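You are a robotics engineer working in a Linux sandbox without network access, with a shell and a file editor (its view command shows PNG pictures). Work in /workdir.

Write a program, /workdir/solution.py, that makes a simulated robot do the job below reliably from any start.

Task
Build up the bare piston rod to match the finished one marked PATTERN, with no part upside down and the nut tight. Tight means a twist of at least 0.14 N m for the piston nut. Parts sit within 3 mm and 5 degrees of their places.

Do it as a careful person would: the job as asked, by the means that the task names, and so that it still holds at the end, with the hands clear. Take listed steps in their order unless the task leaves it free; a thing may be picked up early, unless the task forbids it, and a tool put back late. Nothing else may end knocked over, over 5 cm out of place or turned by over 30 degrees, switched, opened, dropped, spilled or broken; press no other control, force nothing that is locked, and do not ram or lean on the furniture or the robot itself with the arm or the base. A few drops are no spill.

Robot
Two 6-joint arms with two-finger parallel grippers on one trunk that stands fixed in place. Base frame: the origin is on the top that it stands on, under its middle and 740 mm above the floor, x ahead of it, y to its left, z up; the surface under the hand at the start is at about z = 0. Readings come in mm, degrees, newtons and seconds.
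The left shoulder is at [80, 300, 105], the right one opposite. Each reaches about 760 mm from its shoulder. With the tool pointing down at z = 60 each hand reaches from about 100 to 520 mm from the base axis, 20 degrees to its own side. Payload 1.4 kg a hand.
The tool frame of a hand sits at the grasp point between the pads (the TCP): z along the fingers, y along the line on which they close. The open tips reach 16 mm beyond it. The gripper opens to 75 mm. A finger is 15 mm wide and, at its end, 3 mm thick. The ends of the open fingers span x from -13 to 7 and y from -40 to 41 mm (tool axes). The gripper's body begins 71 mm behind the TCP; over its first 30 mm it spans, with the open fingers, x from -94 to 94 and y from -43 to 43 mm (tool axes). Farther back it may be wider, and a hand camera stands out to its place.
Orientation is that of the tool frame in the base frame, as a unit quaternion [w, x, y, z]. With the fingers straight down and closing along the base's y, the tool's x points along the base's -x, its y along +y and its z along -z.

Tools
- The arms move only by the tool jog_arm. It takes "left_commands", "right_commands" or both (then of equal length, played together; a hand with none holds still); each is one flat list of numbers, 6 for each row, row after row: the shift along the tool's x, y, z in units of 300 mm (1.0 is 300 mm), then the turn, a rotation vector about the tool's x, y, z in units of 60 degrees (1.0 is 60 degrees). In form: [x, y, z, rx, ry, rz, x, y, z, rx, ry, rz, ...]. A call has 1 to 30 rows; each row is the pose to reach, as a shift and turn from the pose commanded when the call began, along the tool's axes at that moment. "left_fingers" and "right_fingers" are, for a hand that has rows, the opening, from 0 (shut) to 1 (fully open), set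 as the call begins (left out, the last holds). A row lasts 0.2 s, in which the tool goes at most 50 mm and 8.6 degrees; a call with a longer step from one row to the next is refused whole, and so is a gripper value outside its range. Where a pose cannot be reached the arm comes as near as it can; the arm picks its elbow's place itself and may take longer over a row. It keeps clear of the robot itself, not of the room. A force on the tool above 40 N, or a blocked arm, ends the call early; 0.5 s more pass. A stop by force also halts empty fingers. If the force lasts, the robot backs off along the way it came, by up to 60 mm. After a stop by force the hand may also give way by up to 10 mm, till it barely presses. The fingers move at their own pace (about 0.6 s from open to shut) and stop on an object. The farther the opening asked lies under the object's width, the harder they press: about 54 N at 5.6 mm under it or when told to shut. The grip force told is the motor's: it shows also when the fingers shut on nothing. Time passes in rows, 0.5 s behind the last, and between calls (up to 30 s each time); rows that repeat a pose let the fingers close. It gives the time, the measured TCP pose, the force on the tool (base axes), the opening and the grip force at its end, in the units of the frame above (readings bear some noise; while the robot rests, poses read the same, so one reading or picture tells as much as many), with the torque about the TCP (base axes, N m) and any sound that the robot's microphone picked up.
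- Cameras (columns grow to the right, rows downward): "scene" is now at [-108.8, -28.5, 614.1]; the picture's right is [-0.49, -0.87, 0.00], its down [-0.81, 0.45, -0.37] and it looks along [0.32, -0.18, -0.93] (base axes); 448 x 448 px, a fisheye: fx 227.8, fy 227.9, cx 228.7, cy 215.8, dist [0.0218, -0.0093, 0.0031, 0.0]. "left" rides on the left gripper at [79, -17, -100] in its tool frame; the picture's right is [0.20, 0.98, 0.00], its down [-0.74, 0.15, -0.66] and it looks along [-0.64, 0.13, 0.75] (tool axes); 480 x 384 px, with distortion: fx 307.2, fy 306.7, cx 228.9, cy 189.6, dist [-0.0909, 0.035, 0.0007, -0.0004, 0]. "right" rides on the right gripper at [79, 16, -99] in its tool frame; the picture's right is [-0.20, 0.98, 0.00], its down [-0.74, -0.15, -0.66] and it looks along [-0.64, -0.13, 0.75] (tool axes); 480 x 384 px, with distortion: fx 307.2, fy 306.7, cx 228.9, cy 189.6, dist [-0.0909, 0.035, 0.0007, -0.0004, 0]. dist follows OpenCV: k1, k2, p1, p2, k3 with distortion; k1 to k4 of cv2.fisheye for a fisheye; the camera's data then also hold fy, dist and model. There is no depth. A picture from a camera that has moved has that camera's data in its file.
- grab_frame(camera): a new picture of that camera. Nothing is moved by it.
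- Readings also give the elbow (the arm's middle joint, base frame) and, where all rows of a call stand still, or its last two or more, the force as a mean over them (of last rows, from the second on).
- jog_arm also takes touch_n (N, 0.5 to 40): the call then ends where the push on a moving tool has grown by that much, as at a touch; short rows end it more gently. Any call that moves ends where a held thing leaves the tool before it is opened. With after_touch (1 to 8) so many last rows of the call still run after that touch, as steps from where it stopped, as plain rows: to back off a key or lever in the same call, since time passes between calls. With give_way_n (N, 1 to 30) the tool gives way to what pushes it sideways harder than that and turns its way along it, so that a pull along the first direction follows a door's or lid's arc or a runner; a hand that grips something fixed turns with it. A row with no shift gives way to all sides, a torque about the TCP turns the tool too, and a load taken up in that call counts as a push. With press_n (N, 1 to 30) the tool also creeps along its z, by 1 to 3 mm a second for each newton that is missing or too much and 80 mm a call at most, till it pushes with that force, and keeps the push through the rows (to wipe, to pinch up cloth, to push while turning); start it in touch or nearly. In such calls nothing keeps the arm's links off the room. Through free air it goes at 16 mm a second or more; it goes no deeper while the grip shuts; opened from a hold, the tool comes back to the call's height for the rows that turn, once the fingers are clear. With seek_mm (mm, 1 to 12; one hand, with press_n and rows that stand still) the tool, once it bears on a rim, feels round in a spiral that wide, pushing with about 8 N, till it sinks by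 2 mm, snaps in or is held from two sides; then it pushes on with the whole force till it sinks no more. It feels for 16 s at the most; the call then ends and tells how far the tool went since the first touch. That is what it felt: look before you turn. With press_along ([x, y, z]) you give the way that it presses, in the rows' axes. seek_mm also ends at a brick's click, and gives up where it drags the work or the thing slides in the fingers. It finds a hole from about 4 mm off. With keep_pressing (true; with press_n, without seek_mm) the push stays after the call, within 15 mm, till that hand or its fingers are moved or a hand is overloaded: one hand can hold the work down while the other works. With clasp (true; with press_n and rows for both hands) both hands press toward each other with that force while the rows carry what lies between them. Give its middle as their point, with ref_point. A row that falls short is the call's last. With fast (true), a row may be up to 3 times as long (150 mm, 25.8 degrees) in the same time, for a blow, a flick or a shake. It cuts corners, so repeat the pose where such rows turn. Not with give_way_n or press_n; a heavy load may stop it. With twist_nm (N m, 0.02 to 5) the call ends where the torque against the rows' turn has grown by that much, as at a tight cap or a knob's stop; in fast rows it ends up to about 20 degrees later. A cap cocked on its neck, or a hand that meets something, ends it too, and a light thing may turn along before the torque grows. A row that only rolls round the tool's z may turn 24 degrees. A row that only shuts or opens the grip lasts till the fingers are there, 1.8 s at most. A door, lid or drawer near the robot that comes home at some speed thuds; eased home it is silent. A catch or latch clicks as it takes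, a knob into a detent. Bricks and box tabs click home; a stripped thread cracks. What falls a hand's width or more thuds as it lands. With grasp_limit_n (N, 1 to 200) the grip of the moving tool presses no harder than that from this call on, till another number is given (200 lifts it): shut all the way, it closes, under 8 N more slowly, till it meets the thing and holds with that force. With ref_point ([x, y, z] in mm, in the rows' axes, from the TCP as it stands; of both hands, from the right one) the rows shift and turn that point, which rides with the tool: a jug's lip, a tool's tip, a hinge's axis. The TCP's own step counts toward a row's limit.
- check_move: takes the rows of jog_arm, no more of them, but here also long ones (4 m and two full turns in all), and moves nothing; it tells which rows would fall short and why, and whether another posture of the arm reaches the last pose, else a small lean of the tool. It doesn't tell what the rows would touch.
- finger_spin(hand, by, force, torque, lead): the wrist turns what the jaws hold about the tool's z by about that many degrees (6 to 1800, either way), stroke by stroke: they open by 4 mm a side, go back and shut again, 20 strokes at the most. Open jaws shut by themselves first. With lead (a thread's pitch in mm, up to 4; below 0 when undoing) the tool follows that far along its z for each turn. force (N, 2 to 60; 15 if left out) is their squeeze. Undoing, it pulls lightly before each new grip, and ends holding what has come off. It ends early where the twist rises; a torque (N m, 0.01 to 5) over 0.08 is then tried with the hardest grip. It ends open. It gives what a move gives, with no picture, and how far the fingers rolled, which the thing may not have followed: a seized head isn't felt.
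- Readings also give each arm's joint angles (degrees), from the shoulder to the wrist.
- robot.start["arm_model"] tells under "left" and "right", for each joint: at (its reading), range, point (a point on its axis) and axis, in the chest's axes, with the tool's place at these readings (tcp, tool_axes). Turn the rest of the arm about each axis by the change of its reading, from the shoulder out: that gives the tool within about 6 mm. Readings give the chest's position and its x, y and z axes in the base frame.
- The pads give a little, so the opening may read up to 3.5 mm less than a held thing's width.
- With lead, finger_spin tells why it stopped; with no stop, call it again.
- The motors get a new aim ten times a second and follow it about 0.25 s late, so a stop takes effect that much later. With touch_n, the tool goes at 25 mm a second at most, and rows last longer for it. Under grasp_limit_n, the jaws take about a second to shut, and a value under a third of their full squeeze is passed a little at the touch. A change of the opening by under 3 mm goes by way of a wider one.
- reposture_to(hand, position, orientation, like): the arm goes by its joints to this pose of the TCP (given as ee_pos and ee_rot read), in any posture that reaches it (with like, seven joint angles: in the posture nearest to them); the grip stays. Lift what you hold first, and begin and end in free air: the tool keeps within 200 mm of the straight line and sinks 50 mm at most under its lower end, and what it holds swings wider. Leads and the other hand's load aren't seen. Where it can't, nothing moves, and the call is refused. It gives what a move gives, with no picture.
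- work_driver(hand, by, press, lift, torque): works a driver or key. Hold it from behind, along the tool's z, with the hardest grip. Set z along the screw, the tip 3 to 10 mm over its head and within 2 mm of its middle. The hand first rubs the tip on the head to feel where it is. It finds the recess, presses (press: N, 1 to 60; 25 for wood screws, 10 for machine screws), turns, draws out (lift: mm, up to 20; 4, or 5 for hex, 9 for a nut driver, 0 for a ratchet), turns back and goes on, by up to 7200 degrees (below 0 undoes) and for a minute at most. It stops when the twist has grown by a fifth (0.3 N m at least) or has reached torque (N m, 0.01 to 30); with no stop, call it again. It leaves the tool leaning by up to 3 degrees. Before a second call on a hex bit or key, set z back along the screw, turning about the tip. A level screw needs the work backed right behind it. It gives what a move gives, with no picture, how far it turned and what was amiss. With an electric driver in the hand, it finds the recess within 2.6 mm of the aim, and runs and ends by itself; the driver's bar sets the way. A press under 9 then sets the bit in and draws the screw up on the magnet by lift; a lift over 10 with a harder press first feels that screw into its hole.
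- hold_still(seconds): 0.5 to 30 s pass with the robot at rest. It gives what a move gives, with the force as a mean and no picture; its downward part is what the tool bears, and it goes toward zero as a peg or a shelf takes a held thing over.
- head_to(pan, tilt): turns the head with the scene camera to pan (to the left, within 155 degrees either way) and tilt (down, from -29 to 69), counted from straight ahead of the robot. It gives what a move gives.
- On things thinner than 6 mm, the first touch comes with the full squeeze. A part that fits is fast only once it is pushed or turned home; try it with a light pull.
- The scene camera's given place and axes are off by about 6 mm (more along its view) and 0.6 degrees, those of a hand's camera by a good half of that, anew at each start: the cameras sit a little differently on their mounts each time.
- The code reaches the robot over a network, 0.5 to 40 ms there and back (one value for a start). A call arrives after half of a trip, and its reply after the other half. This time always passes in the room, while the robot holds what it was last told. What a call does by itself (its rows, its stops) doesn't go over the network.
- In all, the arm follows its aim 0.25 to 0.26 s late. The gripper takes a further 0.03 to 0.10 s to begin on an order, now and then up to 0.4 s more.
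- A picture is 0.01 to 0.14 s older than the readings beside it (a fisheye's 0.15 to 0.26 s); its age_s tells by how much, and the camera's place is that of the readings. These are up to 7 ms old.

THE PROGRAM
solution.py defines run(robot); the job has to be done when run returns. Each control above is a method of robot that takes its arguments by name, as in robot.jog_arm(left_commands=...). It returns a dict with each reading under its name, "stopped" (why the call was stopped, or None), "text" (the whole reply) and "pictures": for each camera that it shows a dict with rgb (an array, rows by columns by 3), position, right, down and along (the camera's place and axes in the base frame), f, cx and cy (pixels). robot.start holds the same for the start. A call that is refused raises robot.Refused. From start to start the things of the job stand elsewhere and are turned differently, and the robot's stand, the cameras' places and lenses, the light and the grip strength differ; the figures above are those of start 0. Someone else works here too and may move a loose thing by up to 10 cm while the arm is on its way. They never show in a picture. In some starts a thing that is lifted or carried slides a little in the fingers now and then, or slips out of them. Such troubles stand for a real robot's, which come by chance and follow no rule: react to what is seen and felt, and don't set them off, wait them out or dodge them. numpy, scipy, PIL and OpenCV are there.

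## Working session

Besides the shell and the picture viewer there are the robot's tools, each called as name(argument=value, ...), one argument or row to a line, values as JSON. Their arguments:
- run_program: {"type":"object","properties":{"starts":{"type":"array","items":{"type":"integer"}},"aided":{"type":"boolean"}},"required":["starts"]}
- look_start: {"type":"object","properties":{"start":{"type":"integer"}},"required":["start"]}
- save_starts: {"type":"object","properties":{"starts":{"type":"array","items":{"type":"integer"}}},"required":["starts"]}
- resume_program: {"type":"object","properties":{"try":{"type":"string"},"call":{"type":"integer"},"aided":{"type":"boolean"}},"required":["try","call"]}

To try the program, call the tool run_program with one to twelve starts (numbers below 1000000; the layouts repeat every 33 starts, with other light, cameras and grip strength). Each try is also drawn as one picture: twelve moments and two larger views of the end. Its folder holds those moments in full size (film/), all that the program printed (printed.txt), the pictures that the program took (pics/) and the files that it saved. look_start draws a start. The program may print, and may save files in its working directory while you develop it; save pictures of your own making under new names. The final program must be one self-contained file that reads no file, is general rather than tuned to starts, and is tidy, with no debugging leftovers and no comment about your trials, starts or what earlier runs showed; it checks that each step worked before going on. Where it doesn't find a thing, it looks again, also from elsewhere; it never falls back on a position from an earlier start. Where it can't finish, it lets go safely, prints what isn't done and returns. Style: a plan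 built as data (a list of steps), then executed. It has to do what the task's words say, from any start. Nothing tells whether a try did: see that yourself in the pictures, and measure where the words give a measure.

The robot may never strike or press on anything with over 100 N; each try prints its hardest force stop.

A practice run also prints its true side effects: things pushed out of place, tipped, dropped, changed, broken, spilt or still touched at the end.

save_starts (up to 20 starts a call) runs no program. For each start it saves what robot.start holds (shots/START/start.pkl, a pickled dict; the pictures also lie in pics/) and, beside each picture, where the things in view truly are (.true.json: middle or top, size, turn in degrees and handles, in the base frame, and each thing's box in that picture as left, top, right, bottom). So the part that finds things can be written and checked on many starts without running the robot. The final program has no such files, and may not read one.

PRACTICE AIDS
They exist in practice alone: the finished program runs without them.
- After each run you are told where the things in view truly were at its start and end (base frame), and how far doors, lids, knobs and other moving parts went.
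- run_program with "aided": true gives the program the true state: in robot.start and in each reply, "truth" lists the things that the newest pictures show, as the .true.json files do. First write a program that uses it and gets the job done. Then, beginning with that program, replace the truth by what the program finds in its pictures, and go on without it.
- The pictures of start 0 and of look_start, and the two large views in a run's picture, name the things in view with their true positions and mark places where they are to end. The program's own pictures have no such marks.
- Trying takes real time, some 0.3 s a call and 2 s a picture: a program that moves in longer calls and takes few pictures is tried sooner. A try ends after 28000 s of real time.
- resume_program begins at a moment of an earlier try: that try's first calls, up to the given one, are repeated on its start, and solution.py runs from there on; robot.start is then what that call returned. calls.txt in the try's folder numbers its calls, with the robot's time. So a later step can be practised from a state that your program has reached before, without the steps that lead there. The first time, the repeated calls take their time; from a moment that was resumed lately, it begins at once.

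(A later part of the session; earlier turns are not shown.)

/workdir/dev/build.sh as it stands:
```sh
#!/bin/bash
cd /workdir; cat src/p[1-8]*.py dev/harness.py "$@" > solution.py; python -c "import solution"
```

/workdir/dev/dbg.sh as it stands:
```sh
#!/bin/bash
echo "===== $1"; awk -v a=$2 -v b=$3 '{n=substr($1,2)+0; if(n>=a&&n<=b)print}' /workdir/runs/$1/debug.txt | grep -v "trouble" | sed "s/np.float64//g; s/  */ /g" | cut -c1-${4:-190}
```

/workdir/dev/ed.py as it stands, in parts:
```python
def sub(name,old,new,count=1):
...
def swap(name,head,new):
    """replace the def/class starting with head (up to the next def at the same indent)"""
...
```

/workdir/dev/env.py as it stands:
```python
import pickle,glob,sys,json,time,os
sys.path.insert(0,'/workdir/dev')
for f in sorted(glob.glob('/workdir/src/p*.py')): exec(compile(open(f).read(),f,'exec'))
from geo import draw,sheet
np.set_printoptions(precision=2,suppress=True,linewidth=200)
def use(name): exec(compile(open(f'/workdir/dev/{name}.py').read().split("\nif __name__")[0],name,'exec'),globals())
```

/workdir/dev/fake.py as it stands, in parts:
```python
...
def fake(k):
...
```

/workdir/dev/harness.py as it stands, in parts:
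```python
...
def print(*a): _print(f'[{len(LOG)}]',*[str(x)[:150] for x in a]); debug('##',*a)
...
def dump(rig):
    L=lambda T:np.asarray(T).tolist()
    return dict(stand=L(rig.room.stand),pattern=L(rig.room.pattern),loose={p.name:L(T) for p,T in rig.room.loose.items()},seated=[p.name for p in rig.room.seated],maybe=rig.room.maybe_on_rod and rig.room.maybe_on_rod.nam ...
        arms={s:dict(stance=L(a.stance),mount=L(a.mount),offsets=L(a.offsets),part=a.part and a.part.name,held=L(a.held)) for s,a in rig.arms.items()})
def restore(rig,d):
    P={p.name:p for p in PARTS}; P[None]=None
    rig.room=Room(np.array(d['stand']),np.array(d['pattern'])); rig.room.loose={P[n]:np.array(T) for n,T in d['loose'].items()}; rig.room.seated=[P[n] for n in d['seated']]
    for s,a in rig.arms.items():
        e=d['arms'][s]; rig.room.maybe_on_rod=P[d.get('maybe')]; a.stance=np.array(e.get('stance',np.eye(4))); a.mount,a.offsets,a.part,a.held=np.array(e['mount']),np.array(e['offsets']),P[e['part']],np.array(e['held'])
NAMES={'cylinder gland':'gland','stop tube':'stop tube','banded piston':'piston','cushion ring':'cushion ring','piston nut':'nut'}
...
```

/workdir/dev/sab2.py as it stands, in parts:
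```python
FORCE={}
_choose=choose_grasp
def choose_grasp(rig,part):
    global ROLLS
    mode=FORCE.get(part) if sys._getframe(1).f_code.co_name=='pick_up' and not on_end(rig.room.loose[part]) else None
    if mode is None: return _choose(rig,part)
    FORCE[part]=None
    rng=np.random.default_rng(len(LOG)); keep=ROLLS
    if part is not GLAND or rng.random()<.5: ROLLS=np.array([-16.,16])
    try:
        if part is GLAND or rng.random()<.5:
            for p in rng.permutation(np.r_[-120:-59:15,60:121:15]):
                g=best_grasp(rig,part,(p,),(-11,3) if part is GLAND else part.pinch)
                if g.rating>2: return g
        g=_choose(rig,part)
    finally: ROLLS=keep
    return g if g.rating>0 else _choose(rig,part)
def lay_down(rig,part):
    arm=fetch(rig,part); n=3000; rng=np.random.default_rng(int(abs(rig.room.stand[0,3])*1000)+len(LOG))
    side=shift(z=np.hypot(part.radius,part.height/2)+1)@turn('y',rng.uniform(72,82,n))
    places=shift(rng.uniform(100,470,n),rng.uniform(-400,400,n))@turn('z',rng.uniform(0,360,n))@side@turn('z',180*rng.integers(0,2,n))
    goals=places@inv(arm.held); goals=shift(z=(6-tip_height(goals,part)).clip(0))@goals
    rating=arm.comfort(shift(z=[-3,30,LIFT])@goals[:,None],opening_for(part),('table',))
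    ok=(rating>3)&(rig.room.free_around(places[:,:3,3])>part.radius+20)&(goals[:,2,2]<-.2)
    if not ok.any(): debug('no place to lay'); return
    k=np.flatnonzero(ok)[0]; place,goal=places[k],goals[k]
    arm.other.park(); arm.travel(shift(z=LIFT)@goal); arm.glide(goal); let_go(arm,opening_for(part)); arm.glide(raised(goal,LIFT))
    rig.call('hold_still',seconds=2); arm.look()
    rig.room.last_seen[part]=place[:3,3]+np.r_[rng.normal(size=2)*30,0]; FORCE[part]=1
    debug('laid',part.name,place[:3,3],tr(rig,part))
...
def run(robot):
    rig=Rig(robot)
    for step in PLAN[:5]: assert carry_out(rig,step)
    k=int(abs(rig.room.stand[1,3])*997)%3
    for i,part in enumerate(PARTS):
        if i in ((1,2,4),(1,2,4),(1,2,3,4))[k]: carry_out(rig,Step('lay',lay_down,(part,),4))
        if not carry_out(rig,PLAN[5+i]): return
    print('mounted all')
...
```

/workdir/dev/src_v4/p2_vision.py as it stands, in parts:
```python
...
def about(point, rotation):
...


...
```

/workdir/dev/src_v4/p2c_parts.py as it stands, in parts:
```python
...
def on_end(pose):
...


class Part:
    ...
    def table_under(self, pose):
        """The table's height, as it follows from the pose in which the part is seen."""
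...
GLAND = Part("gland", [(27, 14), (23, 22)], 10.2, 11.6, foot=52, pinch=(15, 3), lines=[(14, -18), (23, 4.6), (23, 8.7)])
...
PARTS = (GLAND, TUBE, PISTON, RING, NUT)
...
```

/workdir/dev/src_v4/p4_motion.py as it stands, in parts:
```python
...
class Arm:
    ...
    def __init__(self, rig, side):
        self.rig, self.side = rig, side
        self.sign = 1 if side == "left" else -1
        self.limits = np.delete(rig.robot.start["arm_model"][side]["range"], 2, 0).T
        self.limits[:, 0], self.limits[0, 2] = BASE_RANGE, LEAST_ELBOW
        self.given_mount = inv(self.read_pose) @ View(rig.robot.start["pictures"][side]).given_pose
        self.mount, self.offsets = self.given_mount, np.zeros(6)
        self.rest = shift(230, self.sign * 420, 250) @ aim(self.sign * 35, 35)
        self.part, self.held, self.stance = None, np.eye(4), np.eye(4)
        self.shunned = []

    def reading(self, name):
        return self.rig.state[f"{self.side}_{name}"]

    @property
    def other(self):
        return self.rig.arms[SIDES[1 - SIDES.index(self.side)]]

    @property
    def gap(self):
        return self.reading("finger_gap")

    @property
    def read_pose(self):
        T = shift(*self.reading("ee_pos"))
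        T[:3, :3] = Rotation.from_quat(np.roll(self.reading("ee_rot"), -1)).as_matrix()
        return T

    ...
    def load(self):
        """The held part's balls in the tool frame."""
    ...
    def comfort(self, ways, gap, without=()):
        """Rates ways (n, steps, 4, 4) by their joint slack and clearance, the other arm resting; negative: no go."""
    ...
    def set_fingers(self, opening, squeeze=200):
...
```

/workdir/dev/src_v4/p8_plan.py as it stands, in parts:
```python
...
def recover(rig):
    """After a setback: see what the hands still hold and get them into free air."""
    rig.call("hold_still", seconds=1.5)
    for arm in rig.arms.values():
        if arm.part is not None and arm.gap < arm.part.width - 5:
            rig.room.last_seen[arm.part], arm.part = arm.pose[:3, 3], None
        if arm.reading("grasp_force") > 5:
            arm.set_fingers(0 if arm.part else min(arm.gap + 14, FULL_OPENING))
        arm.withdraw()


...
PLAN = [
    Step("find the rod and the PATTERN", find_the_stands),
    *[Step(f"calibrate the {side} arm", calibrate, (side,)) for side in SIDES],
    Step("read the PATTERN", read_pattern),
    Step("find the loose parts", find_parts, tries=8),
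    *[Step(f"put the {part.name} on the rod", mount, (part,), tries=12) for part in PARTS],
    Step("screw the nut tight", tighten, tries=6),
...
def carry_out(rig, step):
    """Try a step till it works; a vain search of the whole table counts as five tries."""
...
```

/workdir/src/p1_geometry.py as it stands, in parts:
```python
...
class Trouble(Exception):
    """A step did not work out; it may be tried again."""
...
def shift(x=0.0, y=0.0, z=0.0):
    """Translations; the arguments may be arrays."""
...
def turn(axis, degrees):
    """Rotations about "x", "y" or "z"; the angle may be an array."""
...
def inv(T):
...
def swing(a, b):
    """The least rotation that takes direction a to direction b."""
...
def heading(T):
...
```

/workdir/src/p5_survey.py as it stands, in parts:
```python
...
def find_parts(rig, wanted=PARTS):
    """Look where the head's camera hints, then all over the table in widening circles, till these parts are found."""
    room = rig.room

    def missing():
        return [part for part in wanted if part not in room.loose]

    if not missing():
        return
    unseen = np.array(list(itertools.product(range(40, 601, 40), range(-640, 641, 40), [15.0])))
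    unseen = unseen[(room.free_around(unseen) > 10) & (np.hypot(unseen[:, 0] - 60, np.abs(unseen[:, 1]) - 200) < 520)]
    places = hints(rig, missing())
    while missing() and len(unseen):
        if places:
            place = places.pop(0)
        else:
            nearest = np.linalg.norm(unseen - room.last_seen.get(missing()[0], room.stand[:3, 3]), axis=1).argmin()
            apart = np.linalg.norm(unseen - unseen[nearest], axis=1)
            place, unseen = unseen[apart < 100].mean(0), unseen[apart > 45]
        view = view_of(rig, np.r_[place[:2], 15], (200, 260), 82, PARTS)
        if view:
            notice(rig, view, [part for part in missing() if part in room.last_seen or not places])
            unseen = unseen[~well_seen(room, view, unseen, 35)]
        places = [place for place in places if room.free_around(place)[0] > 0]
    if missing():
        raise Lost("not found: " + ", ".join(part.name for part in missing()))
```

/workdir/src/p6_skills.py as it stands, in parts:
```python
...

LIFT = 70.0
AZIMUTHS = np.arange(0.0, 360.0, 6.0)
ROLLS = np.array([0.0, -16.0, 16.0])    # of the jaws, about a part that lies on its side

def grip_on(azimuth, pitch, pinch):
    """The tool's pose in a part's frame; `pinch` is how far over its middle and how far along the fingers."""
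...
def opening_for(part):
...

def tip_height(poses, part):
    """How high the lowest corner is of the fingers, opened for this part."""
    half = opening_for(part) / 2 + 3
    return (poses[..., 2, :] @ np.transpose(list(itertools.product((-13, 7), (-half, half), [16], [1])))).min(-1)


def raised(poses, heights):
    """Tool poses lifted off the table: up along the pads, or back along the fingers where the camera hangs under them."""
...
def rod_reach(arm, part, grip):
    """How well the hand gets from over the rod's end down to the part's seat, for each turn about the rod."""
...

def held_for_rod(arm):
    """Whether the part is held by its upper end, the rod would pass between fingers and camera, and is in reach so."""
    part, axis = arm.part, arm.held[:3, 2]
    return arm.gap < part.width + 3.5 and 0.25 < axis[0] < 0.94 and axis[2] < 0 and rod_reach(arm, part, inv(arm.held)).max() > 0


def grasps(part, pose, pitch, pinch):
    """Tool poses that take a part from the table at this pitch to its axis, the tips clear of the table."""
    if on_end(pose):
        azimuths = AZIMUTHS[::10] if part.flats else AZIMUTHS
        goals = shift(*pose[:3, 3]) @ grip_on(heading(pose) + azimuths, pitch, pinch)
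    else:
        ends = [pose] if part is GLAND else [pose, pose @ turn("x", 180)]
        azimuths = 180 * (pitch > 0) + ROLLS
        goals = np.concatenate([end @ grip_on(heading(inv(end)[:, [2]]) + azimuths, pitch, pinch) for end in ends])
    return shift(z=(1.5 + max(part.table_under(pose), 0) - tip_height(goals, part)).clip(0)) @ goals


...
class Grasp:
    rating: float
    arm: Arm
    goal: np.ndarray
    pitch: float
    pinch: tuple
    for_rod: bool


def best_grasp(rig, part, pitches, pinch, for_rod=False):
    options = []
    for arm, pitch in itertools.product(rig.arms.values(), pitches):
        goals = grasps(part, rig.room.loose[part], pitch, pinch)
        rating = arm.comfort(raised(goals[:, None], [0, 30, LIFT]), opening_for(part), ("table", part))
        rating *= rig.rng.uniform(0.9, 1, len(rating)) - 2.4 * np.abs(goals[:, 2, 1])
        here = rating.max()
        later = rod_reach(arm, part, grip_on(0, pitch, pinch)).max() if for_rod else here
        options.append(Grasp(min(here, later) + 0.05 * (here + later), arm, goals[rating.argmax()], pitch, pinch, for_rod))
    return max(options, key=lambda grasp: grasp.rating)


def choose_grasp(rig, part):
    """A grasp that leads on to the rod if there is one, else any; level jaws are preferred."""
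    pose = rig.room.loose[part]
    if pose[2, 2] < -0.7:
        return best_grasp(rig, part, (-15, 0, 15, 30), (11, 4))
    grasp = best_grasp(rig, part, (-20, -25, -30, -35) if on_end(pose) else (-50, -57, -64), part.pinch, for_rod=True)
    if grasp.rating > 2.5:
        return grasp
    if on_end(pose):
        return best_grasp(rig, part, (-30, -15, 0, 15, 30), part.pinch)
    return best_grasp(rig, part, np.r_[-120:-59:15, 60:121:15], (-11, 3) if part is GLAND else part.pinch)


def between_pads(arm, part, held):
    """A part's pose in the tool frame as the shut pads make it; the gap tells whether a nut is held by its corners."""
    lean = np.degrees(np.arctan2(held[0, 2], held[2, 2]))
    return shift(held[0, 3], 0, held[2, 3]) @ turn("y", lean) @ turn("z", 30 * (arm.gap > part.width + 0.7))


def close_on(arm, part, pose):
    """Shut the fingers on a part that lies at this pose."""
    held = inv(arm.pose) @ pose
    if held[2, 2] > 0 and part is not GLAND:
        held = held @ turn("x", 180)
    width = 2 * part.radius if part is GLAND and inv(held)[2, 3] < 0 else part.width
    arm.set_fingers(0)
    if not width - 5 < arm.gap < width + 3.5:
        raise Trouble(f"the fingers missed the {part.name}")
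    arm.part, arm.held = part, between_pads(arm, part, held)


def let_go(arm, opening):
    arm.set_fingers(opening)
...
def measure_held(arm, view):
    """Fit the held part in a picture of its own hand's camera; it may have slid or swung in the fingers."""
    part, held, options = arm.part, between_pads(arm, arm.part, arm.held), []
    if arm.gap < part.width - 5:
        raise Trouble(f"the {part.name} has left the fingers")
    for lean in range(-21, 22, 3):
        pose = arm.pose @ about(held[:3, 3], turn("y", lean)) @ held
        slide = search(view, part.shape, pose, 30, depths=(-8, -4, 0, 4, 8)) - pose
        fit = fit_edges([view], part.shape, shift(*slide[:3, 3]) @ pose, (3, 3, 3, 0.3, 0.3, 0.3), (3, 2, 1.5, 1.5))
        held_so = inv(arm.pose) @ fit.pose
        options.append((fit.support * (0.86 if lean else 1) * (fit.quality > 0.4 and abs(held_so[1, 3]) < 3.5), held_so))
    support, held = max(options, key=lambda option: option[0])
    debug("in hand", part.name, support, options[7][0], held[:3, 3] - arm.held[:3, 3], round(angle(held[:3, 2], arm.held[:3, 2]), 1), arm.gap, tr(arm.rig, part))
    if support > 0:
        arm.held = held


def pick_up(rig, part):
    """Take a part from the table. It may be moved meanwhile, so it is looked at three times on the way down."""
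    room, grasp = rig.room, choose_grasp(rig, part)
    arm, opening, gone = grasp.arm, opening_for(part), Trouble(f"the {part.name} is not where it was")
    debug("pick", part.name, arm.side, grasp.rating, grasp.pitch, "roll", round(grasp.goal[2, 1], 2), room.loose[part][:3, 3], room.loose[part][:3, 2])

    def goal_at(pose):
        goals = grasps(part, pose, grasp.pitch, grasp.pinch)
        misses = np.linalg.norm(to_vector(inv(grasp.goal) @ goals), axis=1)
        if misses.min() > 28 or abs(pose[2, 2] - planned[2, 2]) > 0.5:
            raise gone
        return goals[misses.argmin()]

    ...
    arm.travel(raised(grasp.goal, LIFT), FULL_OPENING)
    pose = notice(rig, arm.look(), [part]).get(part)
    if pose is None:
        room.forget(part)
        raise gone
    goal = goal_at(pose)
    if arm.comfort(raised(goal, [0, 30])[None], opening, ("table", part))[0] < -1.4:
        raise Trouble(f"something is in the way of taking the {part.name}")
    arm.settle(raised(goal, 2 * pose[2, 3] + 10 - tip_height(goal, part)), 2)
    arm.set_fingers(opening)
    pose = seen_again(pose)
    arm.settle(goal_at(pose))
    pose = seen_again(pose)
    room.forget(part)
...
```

```bash
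cd /workdir; python - <<'E'
import sys; sys.path.insert(0,'dev')
from ed import *
swap('p6','def held_for_rod(','''
def held_for_rod(arm):
    """Whether the rod would pass between fingers and camera, the tips not reach under the part, and the arm get there."""
    part, axis, grip = arm.part, arm.held[:3, 2], inv(arm.held)
    return (0.25 < axis[0] < 0.94 and axis[2] < 0 and tip_height(grip, 0) > -part.height / 2 - 4.5
            and rod_reach(arm, part, grip).max() > 0)
''')
swap('p6','def tip_height(','''
def tip_height(poses, opening):
    """How high the lowest corner of the fingers' ends is."""
    corners = itertools.product((-13, 7), (-opening / 2 - 3, opening / 2 + 3), [16], [1])
    return (poses[..., 2, :] @ np.transpose(list(corners))).min(-1)
''')
swap('p6','def grasps(','''
def grasps(part, pose, pitch, pinch, by_faces):
    """Tool poses that take a part from the table, tips clear of it; `pitch` counts from its axis unless `by_faces`."""
    if by_faces:
        goals = shift(*pose[:3, 3]) @ grip_on(heading(pose[:, [2]]) + np.array([90, -90]), pitch, pinch)
    elif on_end(pose):
        azimuths = AZIMUTHS[::10] if part.flats else AZIMUTHS
        goals = shift(*pose[:3, 3]) @ grip_on(heading(pose) + azimuths, pitch, pinch)
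    else:
        ends = [pose] if part is GLAND else [pose, pose @ turn("x", 180)]
        azimuths = 180 * (pitch > 0) + ROLLS
        goals = np.concatenate([end @ grip_on(heading(inv(end)[:, [2]]) + azimuths, pitch, pinch) for end in ends])
    return shift(z=(1.5 + max(part.table_under(pose), 0) - tip_height(goals, opening_for(part))).clip(0)) @ goals
''')
sub('p6','''    pitch: float
    pinch: tuple
    for_rod: bool
''','''    style: tuple        # pitch, pinch, by_faces
    for_rod: bool
''')
swap('p6','def best_grasp(','''
def best_grasp(rig, part, pitches, pinch, for_rod=False, by_faces=False):
    """The grasp with most room and joint slack; level jaws are preferred."""
    options = []
    for arm, pitch in itertools.product(rig.arms.values(), pitches):
        style = pitch, pinch, by_faces
        goals = grasps(part, rig.room.loose[part], *style)
        rating = arm.comfort(raised(goals[:, None], [0, 30, LIFT]), opening_for(part), ("table", part))
        rating *= rig.rng.uniform(0.9, 1, len(rating)) - 2.4 * np.abs(goals[:, 2, 1])
        here = rating.max()
        later = rod_reach(arm, part, grip_on(0, pitch, pinch)).max() if for_rod else here
        options.append(Grasp(min(here, later) + 0.05 * (here + later), arm, goals[rating.argmax()], style, for_rod))
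    return max(options, key=lambda grasp: grasp.rating)
''')
swap('p6','def choose_grasp(','''
def choose_grasp(rig, part):
    """A grasp that leads on to the rod if there is one, else any."""
    pose = rig.room.loose[part]
    if pose[2, 2] < -0.7:
        return best_grasp(rig, part, (-15, 0, 15, 30), (11, 4))
    grasp = best_grasp(rig, part, (-20, -25, -30, -35) if on_end(pose) else (-50, -57, -64), part.pinch, for_rod=True)
    if grasp.rating > 2.5:
        return grasp
    if on_end(pose):
        return best_grasp(rig, part, range(-45, 46, 15), part.pinch)
    pitches = np.arange(-120, -59, 15)
    around = (np.r_[pitches, -pitches], FLANGE_PINCH) if part is GLAND else (pitches, part.pinch)
    return max(best_grasp(rig, part, *around), best_grasp(rig, part, range(-30, 46, 15), (0, 2), by_faces=True),
               key=lambda grasp: grasp.rating)
''')
sub('p6','LIFT = 70.0\n','LIFT = 70.0\nFLANGE_PINCH = (-11, 3)\n')
swap('p6','def between_pads(','''
def between_pads(arm, part, held):
    """A part's pose in the tool frame as the shut pads make it; the gap tells whether a nut is held by its corners."""
    if abs(held[1, 2]) > 0.7:
        return shift(y=-held[1, 3]) @ about(held[:3, 3], swing(held[:3, 2], [0, held[1, 2], 0])) @ held
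    lean = np.degrees(np.arctan2(held[0, 2], held[2, 2]))
    return shift(held[0, 3], 0, held[2, 3]) @ turn("y", lean) @ turn("z", 30 * (arm.gap > part.width + 0.7))
''')
swap('p6','def close_on(','''
def close_on(arm, part, pose):
    """Shut the fingers on a part that lies at this pose."""
    held = inv(arm.pose) @ pose
    if held[2, 2] > 0 and part is not GLAND:
        held = held @ turn("x", 180)
    by_flange = part is GLAND and inv(held)[2, 3] < 0
    arm.width = part.height if abs(held[1, 2]) > 0.7 else 2 * part.radius if by_flange else part.width
    arm.set_fingers(0)
    if arm.lost_grip or arm.gap > arm.width + 3.5:
        raise Trouble(f"the fingers missed the {part.name}")
    arm.part, arm.held = part, between_pads(arm, part, held)
''')
sub('p6','    if arm.gap < part.width - 5:\n','    if arm.lost_grip:\n')
sub('p8','arm.part is not None and arm.gap < arm.part.width - 5','arm.part is not None and arm.lost_grip')
sub('p4','        self.part, self.held, self.stance = None, np.eye(4), np.eye(4)\n','        self.part, self.width, self.held, self.stance = None, 0.0, np.eye(4), np.eye(4)\n')
sub('p4','''    @property
    def read_pose(self):''','''    @property
    def lost_grip(self):
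        return self.gap < self.width - 5

    @property
    def read_pose(self):''')
sub('p6','grasps(part, pose, grasp.pitch, grasp.pinch)','grasps(part, pose, *grasp.style)')
sub('p6','grasp.rating, grasp.pitch, "roll"','grasp.rating, grasp.style, "roll"')
sub('p6','tip_height(goal, part))','tip_height(goal, opening))')
sub('p5','range(40, 601, 40), range(-640, 641, 40)','range(-40, 641, 40), range(-640, 641, 40)')
sub('p5','np.abs(unseen[:, 1]) - 200) < 520)','np.abs(unseen[:, 1]) - 300) < 620)')
sub('p8','(part,), tries=12)','(part,), tries=15)')
s=open('dev/harness.py').read()
s=s.replace("dict(stance=L(a.stance),","dict(width=float(a.width),stance=L(a.stance),").replace("a.stance=np.array(e.get","a.width=e.get('width',0); a.stance=np.array(e.get")
open('dev/harness.py','w').write(s)
s=open('dev/sab2.py').read().replace("tip_height(goals,part)","tip_height(goals,opening_for(part))")
a=s.index("    if part is not GLAND or rng"); b=s.index("def lay_down")
s=s[:a]+'''    for p in rng.permutation(np.arange(-30,46,15)):
        g=best_grasp(rig,part,(p,),(0,2),by_faces=True)
        if g.rating>2: return g
    return _choose(rig,part)
'''+s[b:]
s=s.replace("((1,2,4),(1,2,4),(1,2,3,4))[k]","((0,1,2,4),(0,1,3,4),(1,2,3,4))[k]")
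open('dev/sab3.py','w').write(s)
E
grep -n "range(-45, 46, 15)" src/*.py; OMP_NUM_THREADS=1 python dev/t61.py; python - <<'E'
import pickle
R=pickle.load(open('/workdir/dev/t61.pkl','rb'))
for x in R:
    if x[6]<=0: print(x[:8])
E
python - <<'E'
exec(open('/workdir/dev/fake.py').read())
for p in PARTS: print(p.name,[round(float(tip_height(grip_on(0,pt,p.pinch),0)+p.height/2),1) for pt in(-20,-35,-50,-64,-70)])
print(tip_height(grip_on(0,-60,FLANGE_PINCH),0)+18)
E
```

```text
src/p6_skills.py:94:        return best_grasp(rig, part, range(-45, 46, 15), part.pinch)
gland lying 192 no grasp 0 of those with >25 free 0
gland on end 84 no grasp 0 of those with >25 free 0
stop tube lying 209 no grasp 3 of those with >25 free 0
stop tube on end 82 no grasp 1 of those with >25 free 0
piston lying 194 no grasp 3 of those with >25 free 1
piston on end 75 no grasp 0 of those with >25 free 0
cushion ring lying 196 no grasp 0 of those with >25 free 0
cushion ring on end 92 no grasp 1 of those with >25 free 0
nut lying 170 no grasp 0 of those with >25 free 0
nut on end 71 no grasp 1 of those with >25 free 0
(1, 'nut', False, [398.0, 19.0], 298, 12, np.float64(-1.0), False)
(2, 'stop tube', True, [443.0, -27.0], 139, 8, np.float64(-0.4), False)
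(7, 'stop tube', False, [439.0, 71.0], 160, 4, np.float64(-0.2), False)
(13, 'piston', True, [409.0, -92.0], 140, 4, np.float64(-0.0), False)
(20, 'stop tube', True, [174.0, -18.0], 44, 0, np.float64(-0.3), False)
(30, 'piston', True, [75.0, 5.0], 64, 2, np.float64(-0.3), False)
(30, 'piston', True, [-61.0, -141.0], 108, 72, np.float64(-1.3), False)
(30, 'cushion ring', False, [285.0, -17.0], 189, 4, np.float64(-0.1), False)
(32, 'stop tube', True, [74.0, -7.0], 125, 7, np.float64(-0.2), False)
gland [17.0, 16.0, 16.2, 17.4, 18.2]
stop tube [4.6, 3.7, 4.1, 5.5, 6.4]
piston [3.1, 2.2, 2.6, 4.0, 4.9]
cushion ring [1.6, -0.2, -1.3, -1.5, -1.4]
nut [2.8, 1.3, 0.8, 1.2, 1.6]
-9.026279441628827
```

```bash
cd /workdir; python - <<'E'
import sys; sys.path.insert(0,'dev')
from ed import *
sub('p6','range(-45, 46, 15), part.pinch)','range(-30, 46, 15), part.pinch)')
s=open('dev/sab3.py').read()
s=s.replace("    if mode is None: return _choose(rig,part)\n","""    if sys._getframe(1).f_code.co_name=='pick_up' and FORCE.pop(('end',part),0):
        g=best_grasp(rig,part,(45,),part.pinch)
        if g.rating>1: return g
    if mode is None: return _choose(rig,part)
""")
s=s.replace("        if not carry_out(rig,PLAN[5+i])","        elif i: FORCE['end',part]=1\n        if not carry_out(rig,PLAN[5+i])")
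s=s.replace("((0,1,2,4),(0,1,3,4),(1,2,3,4))[k]","((0,1,2,4),(0,1,3),(1,2,4))[k]")
open('dev/sab3.py','w').write(s)
E
cat dev/sab3.py | head -20; dev/build.sh dev/sab3.py
```

```text
FORCE={}
_choose=choose_grasp
def choose_grasp(rig,part):
    global ROLLS
    mode=FORCE.get(part) if sys._getframe(1).f_code.co_name=='pick_up' and not on_end(rig.room.loose[part]) else None
    if sys._getframe(1).f_code.co_name=='pick_up' and FORCE.pop(('end',part),0):
        g=best_grasp(rig,part,(45,),part.pinch)
        if g.rating>1: return g
    if mode is None: return _choose(rig,part)
    FORCE[part]=None
    rng=np.random.default_rng(len(LOG)); keep=ROLLS
    for p in rng.permutation(np.arange(-30,46,15)):
        g=best_grasp(rig,part,(p,),(0,2),by_faces=True)
        if g.rating>2: return g
    return _choose(rig,part)
def lay_down(rig,part):
    arm=fetch(rig,part); n=3000; rng=np.random.default_rng(int(abs(rig.room.stand[0,3])*1000)+len(LOG))
    side=shift(z=np.hypot(part.radius,part.height/2)+1)@turn('y',rng.uniform(72,82,n))
    places=shift(rng.uniform(100,470,n),rng.uniform(-400,400,n))@turn('z',rng.uniform(0,360,n))@side@turn('z',180*rng.integers(0,2,n))
    goals=places@inv(arm.held); goals=shift(z=(6-tip_height(goals,opening_for(part))).clip(0))@goals
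```

run_program(
  starts=[39,34,37,43,49,50,62,63],
  aided=true,
)

```text
start 39: the program ran to its end; ended at 786 s after 446 calls; force stops 0; side effects: none; picture: runs/025_start39/film.png
truly, at the start (base frame, mm): 
truly, at the end (base frame, mm): cylinder gland middle [286.0, 39.0, 70.0], turned -4.0 degrees; stop tube middle [287.0, 39.0, 103.0], turned -27.0 degrees; banded piston middle [286.0, 39.0, 155.0], turned -161.0 degrees; cushion ring middle [286.0, 39.0, 174.0], turned -152.0 degrees; piston nut middle [286.0, 39.0, 199.0], turned 74.0 degrees
[229] put the piston on the rod: the piston is not where it was
[266] put the piston on the rod: the piston does not go onto the rod
[326] put the cushion ring on the rod: the left arm was stopped: stopped in row 11 (left hand): the held thing left the tool; the commanded pose is now the 
[446] mounted all
[446] calls 446 real 1036

start 34: the program ran to its end; ended at 762 s after 427 calls; force stops 0; side effects: none; picture: runs/025_start34/film.png
truly, at the start (base frame, mm): cylinder gland middle [379.0, 230.0, 18.0], turned -77.0 degrees; stop tube middle [380.0, -68.0, 15.0], turned 16.0 degrees; banded piston middle [155.0, -223.0, 13.0], turned -26.0 degrees; cushion ring middle [300.0, 234.0, 6.0], turned -172.0 degrees; piston nut middle [390.0, -137.0, 9.0], turned -91.0 degrees
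truly, at the end (base frame, mm): 
[427] mounted all
[427] calls 427 real 996

start 37: the program ran to its end; ended at 874 s after 608 calls; force stops 0; side effects: rod nut is still touched; picture: runs/025_start37/film.png
truly, at the start (base frame, mm): cylinder gland middle [340.0, 164.0, 18.0], turned -103.0 degrees; stop tube middle [455.0, -185.0, 15.0], turned 98.0 degrees; banded piston middle [271.0, -329.0, 13.0], turned -6.0 degrees; cushion ring middle [367.0, 93.0, 6.0], turned 1.0 degrees
truly, at the end (base frame, mm): cylinder gland middle [330.0, -25.0, 70.0], turned -34.0 degrees; stop tube middle [330.0, -25.0, 103.0], turned -4.0 degrees; banded piston middle [330.0, -25.0, 155.0], turned 61.0 degrees; cushion ring middle [330.0, -25.0, 174.0], turned 24.0 degrees; piston nut middle [329.0, -23.0, 212.0], turned 170.0 degrees
[325] lay: the nut is not where it was
[396] put the nut on the rod: the nut does not go onto the rod
[408] put the nut on the rod: the nut does not go onto the rod
[424] put the nut on the rod: the nut does not go onto the rod
[437] put the nut on the rod: the nut does not go onto the rod
[455] put the nut on the rod: the nut does not go onto the rod
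[471] put the nut on the rod: the nut does not go onto the rod
[487] put the nut on the rod: the nut does not go onto the rod
[502] put the nut on the rod: the nut does not go onto the rod
[516] put the nut on the rod: the nut does not go onto the rod
[530] put the nut on the rod: the nut does not go onto the rod
[548] put the nut on the rod: the nut does not go onto the rod
[563] put the nut on the rod: the nut does not go onto the rod
[576] put the nut on the rod: the nut does not go onto the rod
[593] put the nut on the rod: the nut does not go onto the rod
[608] put the nut on the rod: the nut does not go onto the rod
[608] calls 608 real 1191

start 43: the program ran to its end; ended at 819 s after 481 calls; force stops 0; side effects: none; picture: runs/025_start43/film.png
truly, at the start (base frame, mm): cylinder gland middle [208.0, 236.0, 18.0], turned -91.0 degrees; stop tube middle [305.0, -202.0, 15.0], turned 8.0 degrees; banded piston middle [260.0, 156.0, 13.0], turned 109.0 degrees; cushion ring middle [342.0, 151.0, 6.0], turned 99.0 degrees; piston nut middle [258.0, -85.0, 9.0], turned -16.0 degrees
truly, at the end (base frame, mm): 
[108] put the gland on the rod: the left arm was stopped: stopped in row 7 (left hand): the held thing left the tool; the commanded pose is now the measured
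[272] put the piston on the rod: the right arm was stopped on its way: stopped in row 17 (right hand): the held thing left the tool; the commanded pose is n
[398] put the nut on the rod: the nut is not where it was
[416] put the nut on the rod: the right arm was stopped on its way: stopped in row 19 (right hand): the held thing left the tool; the commanded pose is now 
[446] put the nut on the rod: the nut does not go onto the rod
[460] put the nut on the rod: the nut does not go onto the rod
[481] mounted all
[481] calls 481 real 1104

start 49: the program ran to its end; ended at 811 s after 475 calls; force stops 0; side effects: none; picture: runs/025_start49/film.png
truly, at the start (base frame, mm): 
truly, at the end (base frame, mm): cylinder gland middle [230.0, -75.0, 70.0], turned -59.0 degrees; stop tube middle [230.0, -75.0, 103.0], turned 171.0 degrees; banded piston middle [230.0, -75.0, 155.0], turned 137.0 degrees; cushion ring middle [230.0, -75.0, 174.0], turned -170.0 degrees; piston nut middle [230.0, -75.0, 199.0], turned -137.0 degrees
[235] put the piston on the rod: the piston is not where it was
[250] put the piston on the rod: the right arm was stopped: stopped in row 14 (right hand): the held thing left the tool; the commanded pose is now the meas
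[314] put the cushion ring on the rod: the left arm was stopped on its way: stopped in row 11 (left hand): the held thing left the tool; the commanded pose 
[412] put the nut on the rod: the right arm was stopped on its way: stopped in row 12 (right hand): the held thing left the tool; the commanded pose is now 
[475] mounted all
[475] calls 475 real 1038

start 50: the program ran to its end; ended at 947 s after 600 calls; force stops 0; side effects: none; picture: runs/025_start50/film.png
truly, at the start (base frame, mm): 
truly, at the end (base frame, mm): 
[386] lay: the right arm finds no clear way
[455] put the nut on the rod: the nut does not go onto the rod
[474] put the nut on the rod: the nut does not go onto the rod
[492] put the nut on the rod: the nut does not go onto the rod
[509] put the nut on the rod: the nut does not go onto the rod
[526] put the nut on the rod: the nut does not go onto the rod
[544] put the nut on the rod: the nut does not go onto the rod
[564] put the nut on the rod: the nut does not go onto the rod
[579] put the nut on the rod: the nut does not go onto the rod
[600] mounted all
[600] calls 600 real 1299

start 62: the program ran to its end; ended at 852 s after 445 calls; force stops 0; side effects: none; picture: runs/025_start62/film.png
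truly, at the start (base frame, mm): cylinder gland middle [290.0, 208.0, 18.0], turned -81.0 degrees; stop tube middle [243.0, 49.0, 15.0], turned -101.0 degrees; banded piston middle [349.0, -197.0, 13.0], turned -79.0 degrees
truly, at the end (base frame, mm): cylinder gland middle [330.0, 25.0, 70.0], turned 66.0 degrees; stop tube middle [330.0, 25.0, 103.0], turned 177.0 degrees; banded piston middle [330.0, 25.0, 155.0], turned 156.0 degrees; cushion ring middle [330.0, 25.0, 174.0], turned 154.0 degrees; piston nut middle [330.0, 25.0, 199.0], turned 168.0 degrees
[184] put the stop tube on the rod: the stop tube is not where it was
[445] mounted all
[445] calls 445 real 1109

start 63: the program ran to its end; ended at 913 s after 403 calls; force stops 0; side effects: none; picture: runs/025_start63/film.png
truly, at the start (base frame, mm): cylinder gland middle [96.0, 120.0, 18.0], turned -62.0 degrees; stop tube middle [405.0, -28.0, 15.0], turned 122.0 degrees; banded piston middle [217.0, -297.0, 13.0], turned -94.0 degrees; cushion ring middle [243.0, 101.0, 6.0], turned 164.0 degrees; piston nut middle [136.0, 28.0, 9.0], turned -98.0 degrees
truly, at the end (base frame, mm): cylinder gland middle [230.0, -25.0, 70.0], turned -16.0 degrees; stop tube middle [42.0, 51.0, 17.0], turned -98.0 degrees; banded piston middle [217.0, -297.0, 13.0], turned -94.0 degrees; cushion ring middle [243.0, 101.0, 6.0], turned 164.0 degrees; piston nut middle [136.0, 28.0, 9.0], turned -98.0 degrees
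[94] put the gland on the rod: the right arm was stopped on its way: stopped in row 18 (right hand): the held thing left the tool; the commanded pose is no
[154] lay: the right arm was stopped: stopped in row 3 (right hand): the held thing left the tool; the commanded pose is now the measured one
[190] lay: no hand gets at the stop tube
[204] lay: no hand gets at the stop tube
[216] lay: no hand gets at the stop tube
[227] put the stop tube on the rod: no hand gets at the stop tube
[238] put the stop tube on the rod: no hand gets at the stop tube
[250] put the stop tube on the rod: no hand gets at the stop tube
[264] put the stop tube on the rod: no hand gets at the stop tube
[279] put the stop tube on the rod: no hand gets at the stop tube
[291] put the stop tube on the rod: no hand gets at the stop tube
[303] put the stop tube on the rod: no hand gets at the stop tube
[316] put the stop tube on the rod: no hand gets at the stop tube
[330] put the stop tube on the rod: no hand gets at the stop tube
[342] put the stop tube on the rod: no hand gets at the stop tube
[354] put the stop tube on the rod: no hand gets at the stop tube
[366] put the stop tube on the rod: no hand gets at the stop tube
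[378] put the stop tube on the rod: no hand gets at the stop tube
[392] put the stop tube on the rod: no hand gets at the stop tube
[403] put the stop tube on the rod: no hand gets at the stop tube
[403] calls 403 real 1129
```

```bash
cd /workdir; dev/dbg.sh 025_start37 325 490 170 | grep -v "still there"; echo; dev/dbg.sh 025_start50 425 600 170 | grep -E "pick|push|nut at|set down|let go"
```

```text
===== 025_start37
[325] ## lay: the nut is not where it was
[326] pick nut right 14.52 (-35, (6, 7), False) roll 0.0 [ 441. -107.2 8.7] [ 0. -0. 1.]
[331] seen again 0.88 [-0.5 -0.1 -1.7] [0.3, -0.5, 1.1]
[334] seen again 0.92 [-0.4 0.1 -0.4] [0.0, -0.4, 1.3]
[337] in hand nut 52.42 52.42 [ 0.4 -0.3 0. ] 0.1 18.3 [('nut', 440.0, -94.0, 76.0, 0)]
[343] laid nut [416.3 -94.3 15.2] [('nut', 408.0, -92.0, 10.0, 90)]
[348] tumbled nut []
[352] tumbled nut [(0.66, 29, [409.0, -104.0, 10.0]), (0.61, 28, [409.0, -104.0, 10.0])]
[352] pick nut right 10.67 (np.int64(-15), (0, 2), True) roll 0.0 [ 408.7 -104.5 10.1] [0.8 0.6 0. ]
[357] seen again 0.55 [ 0.8 1.2 -0.3] [0.2, 0.4, 0.3]
[359] seen again 0.57 [ 0.1 -0.4 -1.4] [2.8, 0.3, 0.4]
[362] in hand nut 19.5 19.5 [-1.2 -0.5 1.5] 0.0 17.3 [('nut', 409.0, -92.0, 80.0, 90)]
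[362] set down nut [ 286.9 -215.5 15.4] [(118.0), (118.9), (117.9), (18.7), (104.3), (118.2), (118.2), (117.2)]
[364] in hand nut 32.32 32.32 [ 0.4 0.1 -0.6] 0.0 17.3 [('nut', 290.0, -209.0, 81.0, 90)]
[368] pick nut right 17.93 (-64, (6, 7), False) roll 0.0 [ 286.9 -215.5 15.4] [ 1. -0.2 -0. ]
[374] seen again 0.66 [-1.3 -0.4 0.2] [0.5, -0.2, -1.0]
[379] seen again 0.63 [-1. -0.4 1.1] [-0.8, 0.8, 0.3]
[382] in hand nut 50.83 44.15 [-2.2 0.1 3.3] 2.9 20.7 [('nut', 258.0, -204.0, 79.0, 90)]
[384] in hand nut 60.01 60.01 [-0.9 -0.2 0.9] 0.1 20.7 [('nut', 299.0, -19.0, 215.0, 4)]
[384] rod 0.4 [ 2.6 -1.2 -0.5 -1.5 0.9 0. ]
[388] in hand nut 59.15 59.15 [ 0.1 0. -0.1] 0.1 20.7 [('nut', 328.0, -24.0, 209.0, 3)]
[388] again 0.67 [ 0.9 0.5 0.2 1.1 -0. -0.3] [-1.6 -0.4 0. 1.1]
[394] push -2.0 -0.81 [ 0.5 0.5 -0.1 -0.1] [0.2, 2.7, 1.4] [('nut', 330.0, -25.0, 199.0, 0)]
[395] in hand nut 56.78 56.78 [-0.9 -0.2 1.8] 0.0 20.7 [('nut', 330.0, -25.0, 199.0, 0)]
[395] again 0.7 [-1.5 -0.4 0. 0.4 -0.2 -0. ] [ 2.5 -0.3 0.3 0.5]
[395] nut at -2.31 [ 2.5 -0.3 187.6]
[396] ## put the nut on the rod: the nut does not go onto the rod
[401] in hand nut 62.0 62.0 [ 0.3 0.1 -0.7] 0.0 20.7 [('nut', 294.0, -18.0, 220.0, 3)]
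[401] rod 0.41 [ 2.9 -1.9 -0.6 -1.6 0.9 0.1]
[404] in hand nut 65.77 65.77 [ 0.5 0.1 -0.7] 0.1 20.7 [('nut', 329.0, -25.0, 210.0, 2)]
[404] again 0.45 [-0.1 1.9 -0. -0.4 -0.2 0. ] [-0.4 -2.2 -0. -0.4]
[406] push -2.0 -0.96 [-0.2 1. 0.6 0.6] [2.3, -3.6, 1.5] [('nut', 330.0, -25.0, 199.0, 0)]
[407] in hand nut 56.1 56.1 [-1. -0.2 2. ] 0.0 20.7 [('nut', 330.0, -25.0, 199.0, 0)]
[407] again 0.49 [-1.2 0.3 -0. -0.1 -0.3 0. ] [ 3.1 -1.3 -0.1 -0.9]
[407] nut at -2.69 [ 3.1 -1.3 187.3]
[408] ## put the nut on the rod: the nut does not go onto the rod
[413] in hand nut 58.41 58.41 [ 0.9 0.2 -1.6] 0.1 20.7 [('nut', 295.0, -18.0, 221.0, 2)]
[413] rod 0.85 [ 2.7 -1.9 -0.8 -0.1 1. -0.3]
[416] in hand nut 60.44 60.44 [ 0. -0. -0.] 0.0 20.7 [('nut', 328.0, -24.0, 209.0, 1)]
[416] again 0.73 [ 1.3 -0.2 -0. 0.1 -0.1 -0.2] [-1.6 0. 0.1 0.2]
[422] push -2.0 -0.99 [-0.2 0.1 -0.2 -0.2] [1.7, 0.5, 2.4] [('nut', 330.0, -25.0, 199.0, 0)]
[423] in hand nut 56.75 56.75 [-0.6 -0.2 1.1] 0.0 20.7 [('nut', 330.0, -25.0, 199.0, 0)]
[423] again 0.69 [-1.1 0.1 0. 0.2 -0.3 -0. ] [ 2.2 -0.2 0.4 0.5]
[423] nut at -1.98 [ 2.2 -0.2 188. ]
[424] ## put the nut on the rod: the nut does not go onto the rod
[429] in hand nut 61.58 61.58 [ 0.2 0. -0.5] 0.0 20.7 [('nut', 295.0, -18.0, 220.0, 2)]
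[429] rod 0.85 [ 3.1 -1.7 -0.8 0.1 1.1 -0.2]
[432] in hand nut 63.89 63.89 [ 0.2 0. -0.2] 0.0 20.7 [('nut', 328.0, -25.0, 210.0, 1)]
[432] again 0.71 [ 1.2 -0.4 -0. 0. -0.1 -0.1] [-1.1 -0.1 0.3 -0. ]
[435] push -2.0 -0.95 [-0.1 -0.7 0.3 -0.3] [0.2, 2.9, 2.6] [('nut', 330.0, -25.0, 199.0, 0)]
[436] in hand nut 56.24 56.24 [-0.6 -0.1 1.1] 0.0 20.7 [('nut', 330.0, -25.0, 199.0, 0)]
[436] again 0.68 [-1.7 0.7 -0.1 0.1 -0.3 0. ] [ 2.3 -0. -0.1 0.3]
[436] nut at -1.92 [ 2.3 -0. 188.1]
[437] ## put the nut on the rod: the nut does not go onto the rod
[442] in hand nut 61.01 61.01 [ 0.8 0.2 -1.4] 0.0 20.7 [('nut', 295.0, -17.0, 219.0, 3)]
[442] rod 0.81 [ 3.8 -1.6 -0.9 0.1 1. -0.3]
[448] in hand nut 64.08 64.08 [-0. -0. 0.] 0.0 20.7 [('nut', 330.0, -24.0, 209.0, 1)]
[448] again 0.71 [-0. 0.2 -0. -0.1 -0.1 -0.1] [ 0.2 0.4 0.3 -0.1]
[453] push -2.0 -0.78 [-0.5 0.2 -0.2 0. ] [1.7, 0.3, -0.5] [('nut', 330.0, -25.0, 199.0, 0)]
[454] in hand nut 55.65 55.65 [-0.6 -0.1 1. ] 0.0 20.7 [('nut', 330.0, -25.0, 199.0, 0)]
[454] again 0.68 [-0.9 0.1 -0. 0.2 -0.3 -0. ] [ 2.1 -0.2 0.5 0.2]
[454] nut at -1.69 [ 2.1 -0.2 188.3]
[455] ## put the nut on the rod: the nut does not go onto the rod
[460] in hand nut 66.6 66.6 [ 0.3 0.1 -0.6] 0.0 20.7 [('nut', 296.0, -18.0, 220.0, 3)]
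[460] rod 0.4 [ 2. -1.4 -0.2 -1.4 0.9 -0. ]
[464] in hand nut 62.13 62.13 [ 0.4 0.1 -0.6] 0.1 20.7 [('nut', 327.0, -24.0, 210.0, 2)]
[464] again 0.63 [ 1.9 0.1 0.2 1. -0. -0.3] [-2.3 -0.1 0.2 1.2]
[469] push -2.0 -0.34 [0. 0.8 0.1 0.1] [-0.5, 0.7, 0.0] [('nut', 330.0, -25.0, 200.0, 2)]
[470] in hand nut 62.02 62.02 [-0. -0. 0.1] 0.1 20.7 [('nut', 330.0, -25.0, 200.0, 2)]
[470] again 0.7 [-1.1 -0.4 0.1 0.4 -0.3 -0.1] [ 1.4 -0.3 0.2 0.3]
[470] nut at -0.4 [ 1.4 -0.3 189.5]
[471] ## put the nut on the rod: the nut does not go onto the rod
[476] in hand nut 65.43 65.43 [-0.1 -0. 0.2] 0.0 20.7 [('nut', 296.0, -18.0, 218.0, 3)]
[476] rod 0.81 [ 3.5 -2.1 -1.1 -0. 1. -0.3]
[479] in hand nut 66.55 66.55 [ 0.1 0. -0.2] 0.0 20.7 [('nut', 329.0, -25.0, 209.0, 1)]
[479] again 0.74 [ 0.7 0.1 -0. -0. -0.2 -0.1] [-1. -0.1 0.3 -0.1]
[485] push -2.0 -0.05 [-0.3 0.6 0.1 0. ] [-1.1, 2.5, 1.6] [('nut', 330.0, -25.0, 199.0, 0)]
[486] in hand nut 56.28 56.28 [-0.8 -0.2 1.4] 0.0 20.7 [('nut', 330.0, -25.0, 199.0, 0)]
[486] again 0.7 [-0.8 -0.4 -0. 0.1 -0.2 0. ] [ 2.2 -0.1 0.1 0.1]
[486] nut at -1.32 [ 2.2 -0.1 188.7]
[487] ## put the nut on the rod: the nut does not go onto the rod

[428] pick nut right 17.68 (-64, (6, 7), False) roll 0.0 [ 292.5 -204.6 10.3] [-1. 0. -0.]
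[453] push -2.0 1.71 [ 0.2 -0.3 0.8 0.9] [0.0, 2.7, 2.2] [('nut', 330.0, 25.0, 199.0, 180)]
[454] nut at -0.42 [ 1.9 -0.8 189.6]
[472] push -2.0 2.18 [-1.1 1. 0.2 -0.3] [-1.4, -0.6, 1.7] [('nut', 331.0, 25.0, 203.0, 179)]
[473] nut at 2.26 [ 1.5 -0.6 192.4]
[490] push -2.0 0.18 [ 0.8 0.2 0. -0.7] [0.9, -0.1, 3.1] [('nut', 330.0, 25.0, 199.0, 180)]
[491] nut at -1.17 [ 1.5 -0.4 188.9]
[507] push -2.0 3.04 [-0. 0.4 0.9 -0.4] [-1.9, 0.9, 3.0] [('nut', 331.0, 25.0, 203.0, 178)]
[508] nut at 3.02 [ 0.9 -0.5 193.2]
[524] push -2.0 3.68 [-1.9 1.7 1.4 -0.6] [1.3, -0.3, 2.8] [('nut', 333.0, 24.0, 203.0, 177)]
[525] nut at 4.33 [ 2.5 -1.5 194.4]
[542] push -2.0 0.55 [ 0.1 0.6 0.6 -0.5] [-0.7, 1.4, 2.6] [('nut', 330.0, 25.0, 199.0, 180)]
[543] nut at -1.02 [ 1.7 -0.2 189. ]
[562] push -2.0 3.62 [-0.4 0.8 1.2 -0.5] [-2.4, 1.1, 2.6] [('nut', 331.0, 25.0, 203.0, 177)]
[563] nut at 3.59 [ 0.8 -0.1 193.7]
[577] push -2.0 1.17 [-0.1 1.7 0.7 0.5] [-0.8, -2.1, 1.2] [('nut', 330.0, 25.0, 199.0, 180)]
[578] nut at -0.64 [ 1.8 -1.6 189.2]
[594] push -2.0 0.56 [ 0.7 0.4 -0.3 -0.8] [-1.2, 0.3, 2.9] [('nut', 330.0, 25.0, 199.0, 180)]
[595] nut at -0.17 [ 1. -0.5 189.9]
[596] let go -0.59 [0.2, -0.9, 0.3] []
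```

```bash
cd /workdir; for d in runs/025_*; do echo == $d; grep -E "pick |set down|no place|##" $d/debug.txt | sed 's/np.int64//g' | cut -c1-120 | grep -v "does not go\|no hand gets" | grep -E "True\)|\(\(45|##" | head -24; done
```

```text
== runs/025_start34
[95] pick gland right 12.75 ((-30), (0, 2), True) roll 0.0 [ 257.8 -314.7   23. ] [-0.9 -0.4 -0.2]
[184] pick stop tube left 14.75 ((45), (0, 2), True) roll 0.0 [417.6 370.4  14.8] [-0.7  0.7  0. ]
[255] pick piston right 5.64 ((-30), (0, 2), True) roll 0.0 [266.2 152.8  22.9] [-0.1  1.   0. ]
[382] pick nut left 17.64 ((15), (0, 2), True) roll 0.0 [241.6 -16.8  14.1] [ 0.9  0.4 -0. ]
[427] ## mounted all
[427] ## calls 427 real 996
== runs/025_start37
[142] pick stop tube right 16.66 ((-15), (0, 2), True) roll 0.0 [ 215.7 -173.9   14.3] [0.4 0.9 0. ]
[217] pick piston right 18.63 ((30), (0, 2), True) roll 0.0 [ 286.4 -320.9   19. ] [-0.8  0.6 -0. ]
[325] ## lay: the nut is not where it was
[352] pick nut right 10.67 ((-15), (0, 2), True) roll 0.0 [ 408.7 -104.5   10.1] [0.8 0.6 0. ]
[608] ## calls 608 real 1191
== runs/025_start39
[136] pick stop tube left 16.18 ((0), (0, 2), True) roll 0.0 [414.7 237.6  15.8] [0.1 1.  0. ]
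[218] pick piston left 2.51 ((45), (0, 2), True) roll 0.0 [431.7 -24.7  19.3] [ 0.1  1.  -0. ]
[229] ## put the piston on the rod: the piston is not where it was
[326] ## put the cushion ring on the rod: the left arm was stopped: stopped in row 11 (left hand): the held thing left t
[397] pick nut right 17.57 ((45), (0, 2), True) roll 0.0 [ 411.9 -360.4   18.7] [0.9 0.5 0. ]
[446] ## mounted all
[446] ## calls 446 real 1036
== runs/025_start43
[93] pick gland left 13.96 ((-15), (0, 2), True) roll 0.0 [161.7 176.3  25.7] [-1.  -0.1 -0.2]
[108] ## put the gland on the rod: the left arm was stopped: stopped in row 7 (left hand): the held thing left the tool;
[186] pick stop tube right 18.53 ((0), (0, 2), True) roll 0.0 [ 401.1 -278.4   15.8] [-0.4  0.9 -0. ]
[272] ## put the piston on the rod: the right arm was stopped on its way: stopped in row 17 (right hand): the held thing
[339] pick cushion ring left 18.13 ((0), (0, 2), True) roll 0.0 [341.  134.4  12.2] [-0.2  1.   0. ]
[398] ## put the nut on the rod: the nut is not where it was
[416] ## put the nut on the rod: the right arm was stopped on its way: stopped in row 19 (right hand): the held thing le
[481] ## mounted all
[481] ## calls 481 real 1104
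== runs/025_start49
[139] pick stop tube right 16.54 ((-30), (0, 2), True) roll 0.0 [ 326.9 -339.7   16.5] [-1.   0.1  0. ]
[224] pick piston right 18.43 ((15), (0, 2), True) roll 0.0 [ 453.  -242.4   18.6] [0.4 0.9 0. ]
[235] ## put the piston on the rod: the piston is not where it was
[250] ## put the piston on the rod: the right arm was stopped: stopped in row 14 (right hand): the held thing left the t
[314] ## put the cushion ring on the rod: the left arm was stopped on its way: stopped in row 11 (left hand): the held t
[400] pick nut right 16.41 ((15), (0, 2), True) roll 0.0 [ 221.5 -183.8    9.2] [ 1.  -0.1 -0. ]
[412] ## put the nut on the rod: the right arm was stopped on its way: stopped in row 12 (right hand): the held thing le
[475] ## mounted all
[475] ## calls 475 real 1038
== runs/025_start50
[88] pick gland right 11.08 ((15), (0, 2), True) roll 0.0 [  95.  -115.6   24.8] [-0.9 -0.4 -0.2]
[166] pick stop tube left 11.52 ((-15), (0, 2), True) roll 0.0 [217.  171.3  13.5] [ 1.   0.1 -0. ]
[260] pick piston right 14.95 ((30), (0, 2), True) roll 0.0 [ 311.5 -201.4   17.4] [-0.1  1.   0. ]
[386] ## lay: the right arm finds no clear way
[407] pick nut right 18.49 ((30), (0, 2), True) roll 0.0 [ 339.7 -337.9   10.3] [1.  0.3 0. ]
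[600] ## mounted all
[600] ## calls 600 real 1299
== runs/025_start62
[96] pick gland right 17.76 ((15), (0, 2), True) roll 0.0 [ 366.1 -290.9   23.3] [-0.3  0.9 -0.2]
[182] pick stop tube left 4.31 ((30), (0, 2), True) roll 0.0 [144.1 134.7  19.3] [-0.9  0.4  0. ]
[184] ## put the stop tube on the rod: the stop tube is not where it was
[262] pick piston left 18.75 ((45), (0, 2), True) roll 0.0 [ 445.9 -117.4   25.6] [0.2 1.  0. ]
[400] pick nut right 18.44 ((15), (0, 2), True) roll 0.0 [ 365.3 -387.6   18.1] [0.1 1.  0. ]
[445] ## mounted all
[445] ## calls 445 real 1109
== runs/025_start63
[94] ## put the gland on the rod: the right arm was stopped on its way: stopped in row 18 (right hand): the held thing l
[154] ## lay: the right arm was stopped: stopped in row 3 (right hand): the held thing left the tool; the commanded pose
[403] ## calls 403 real 1129
```

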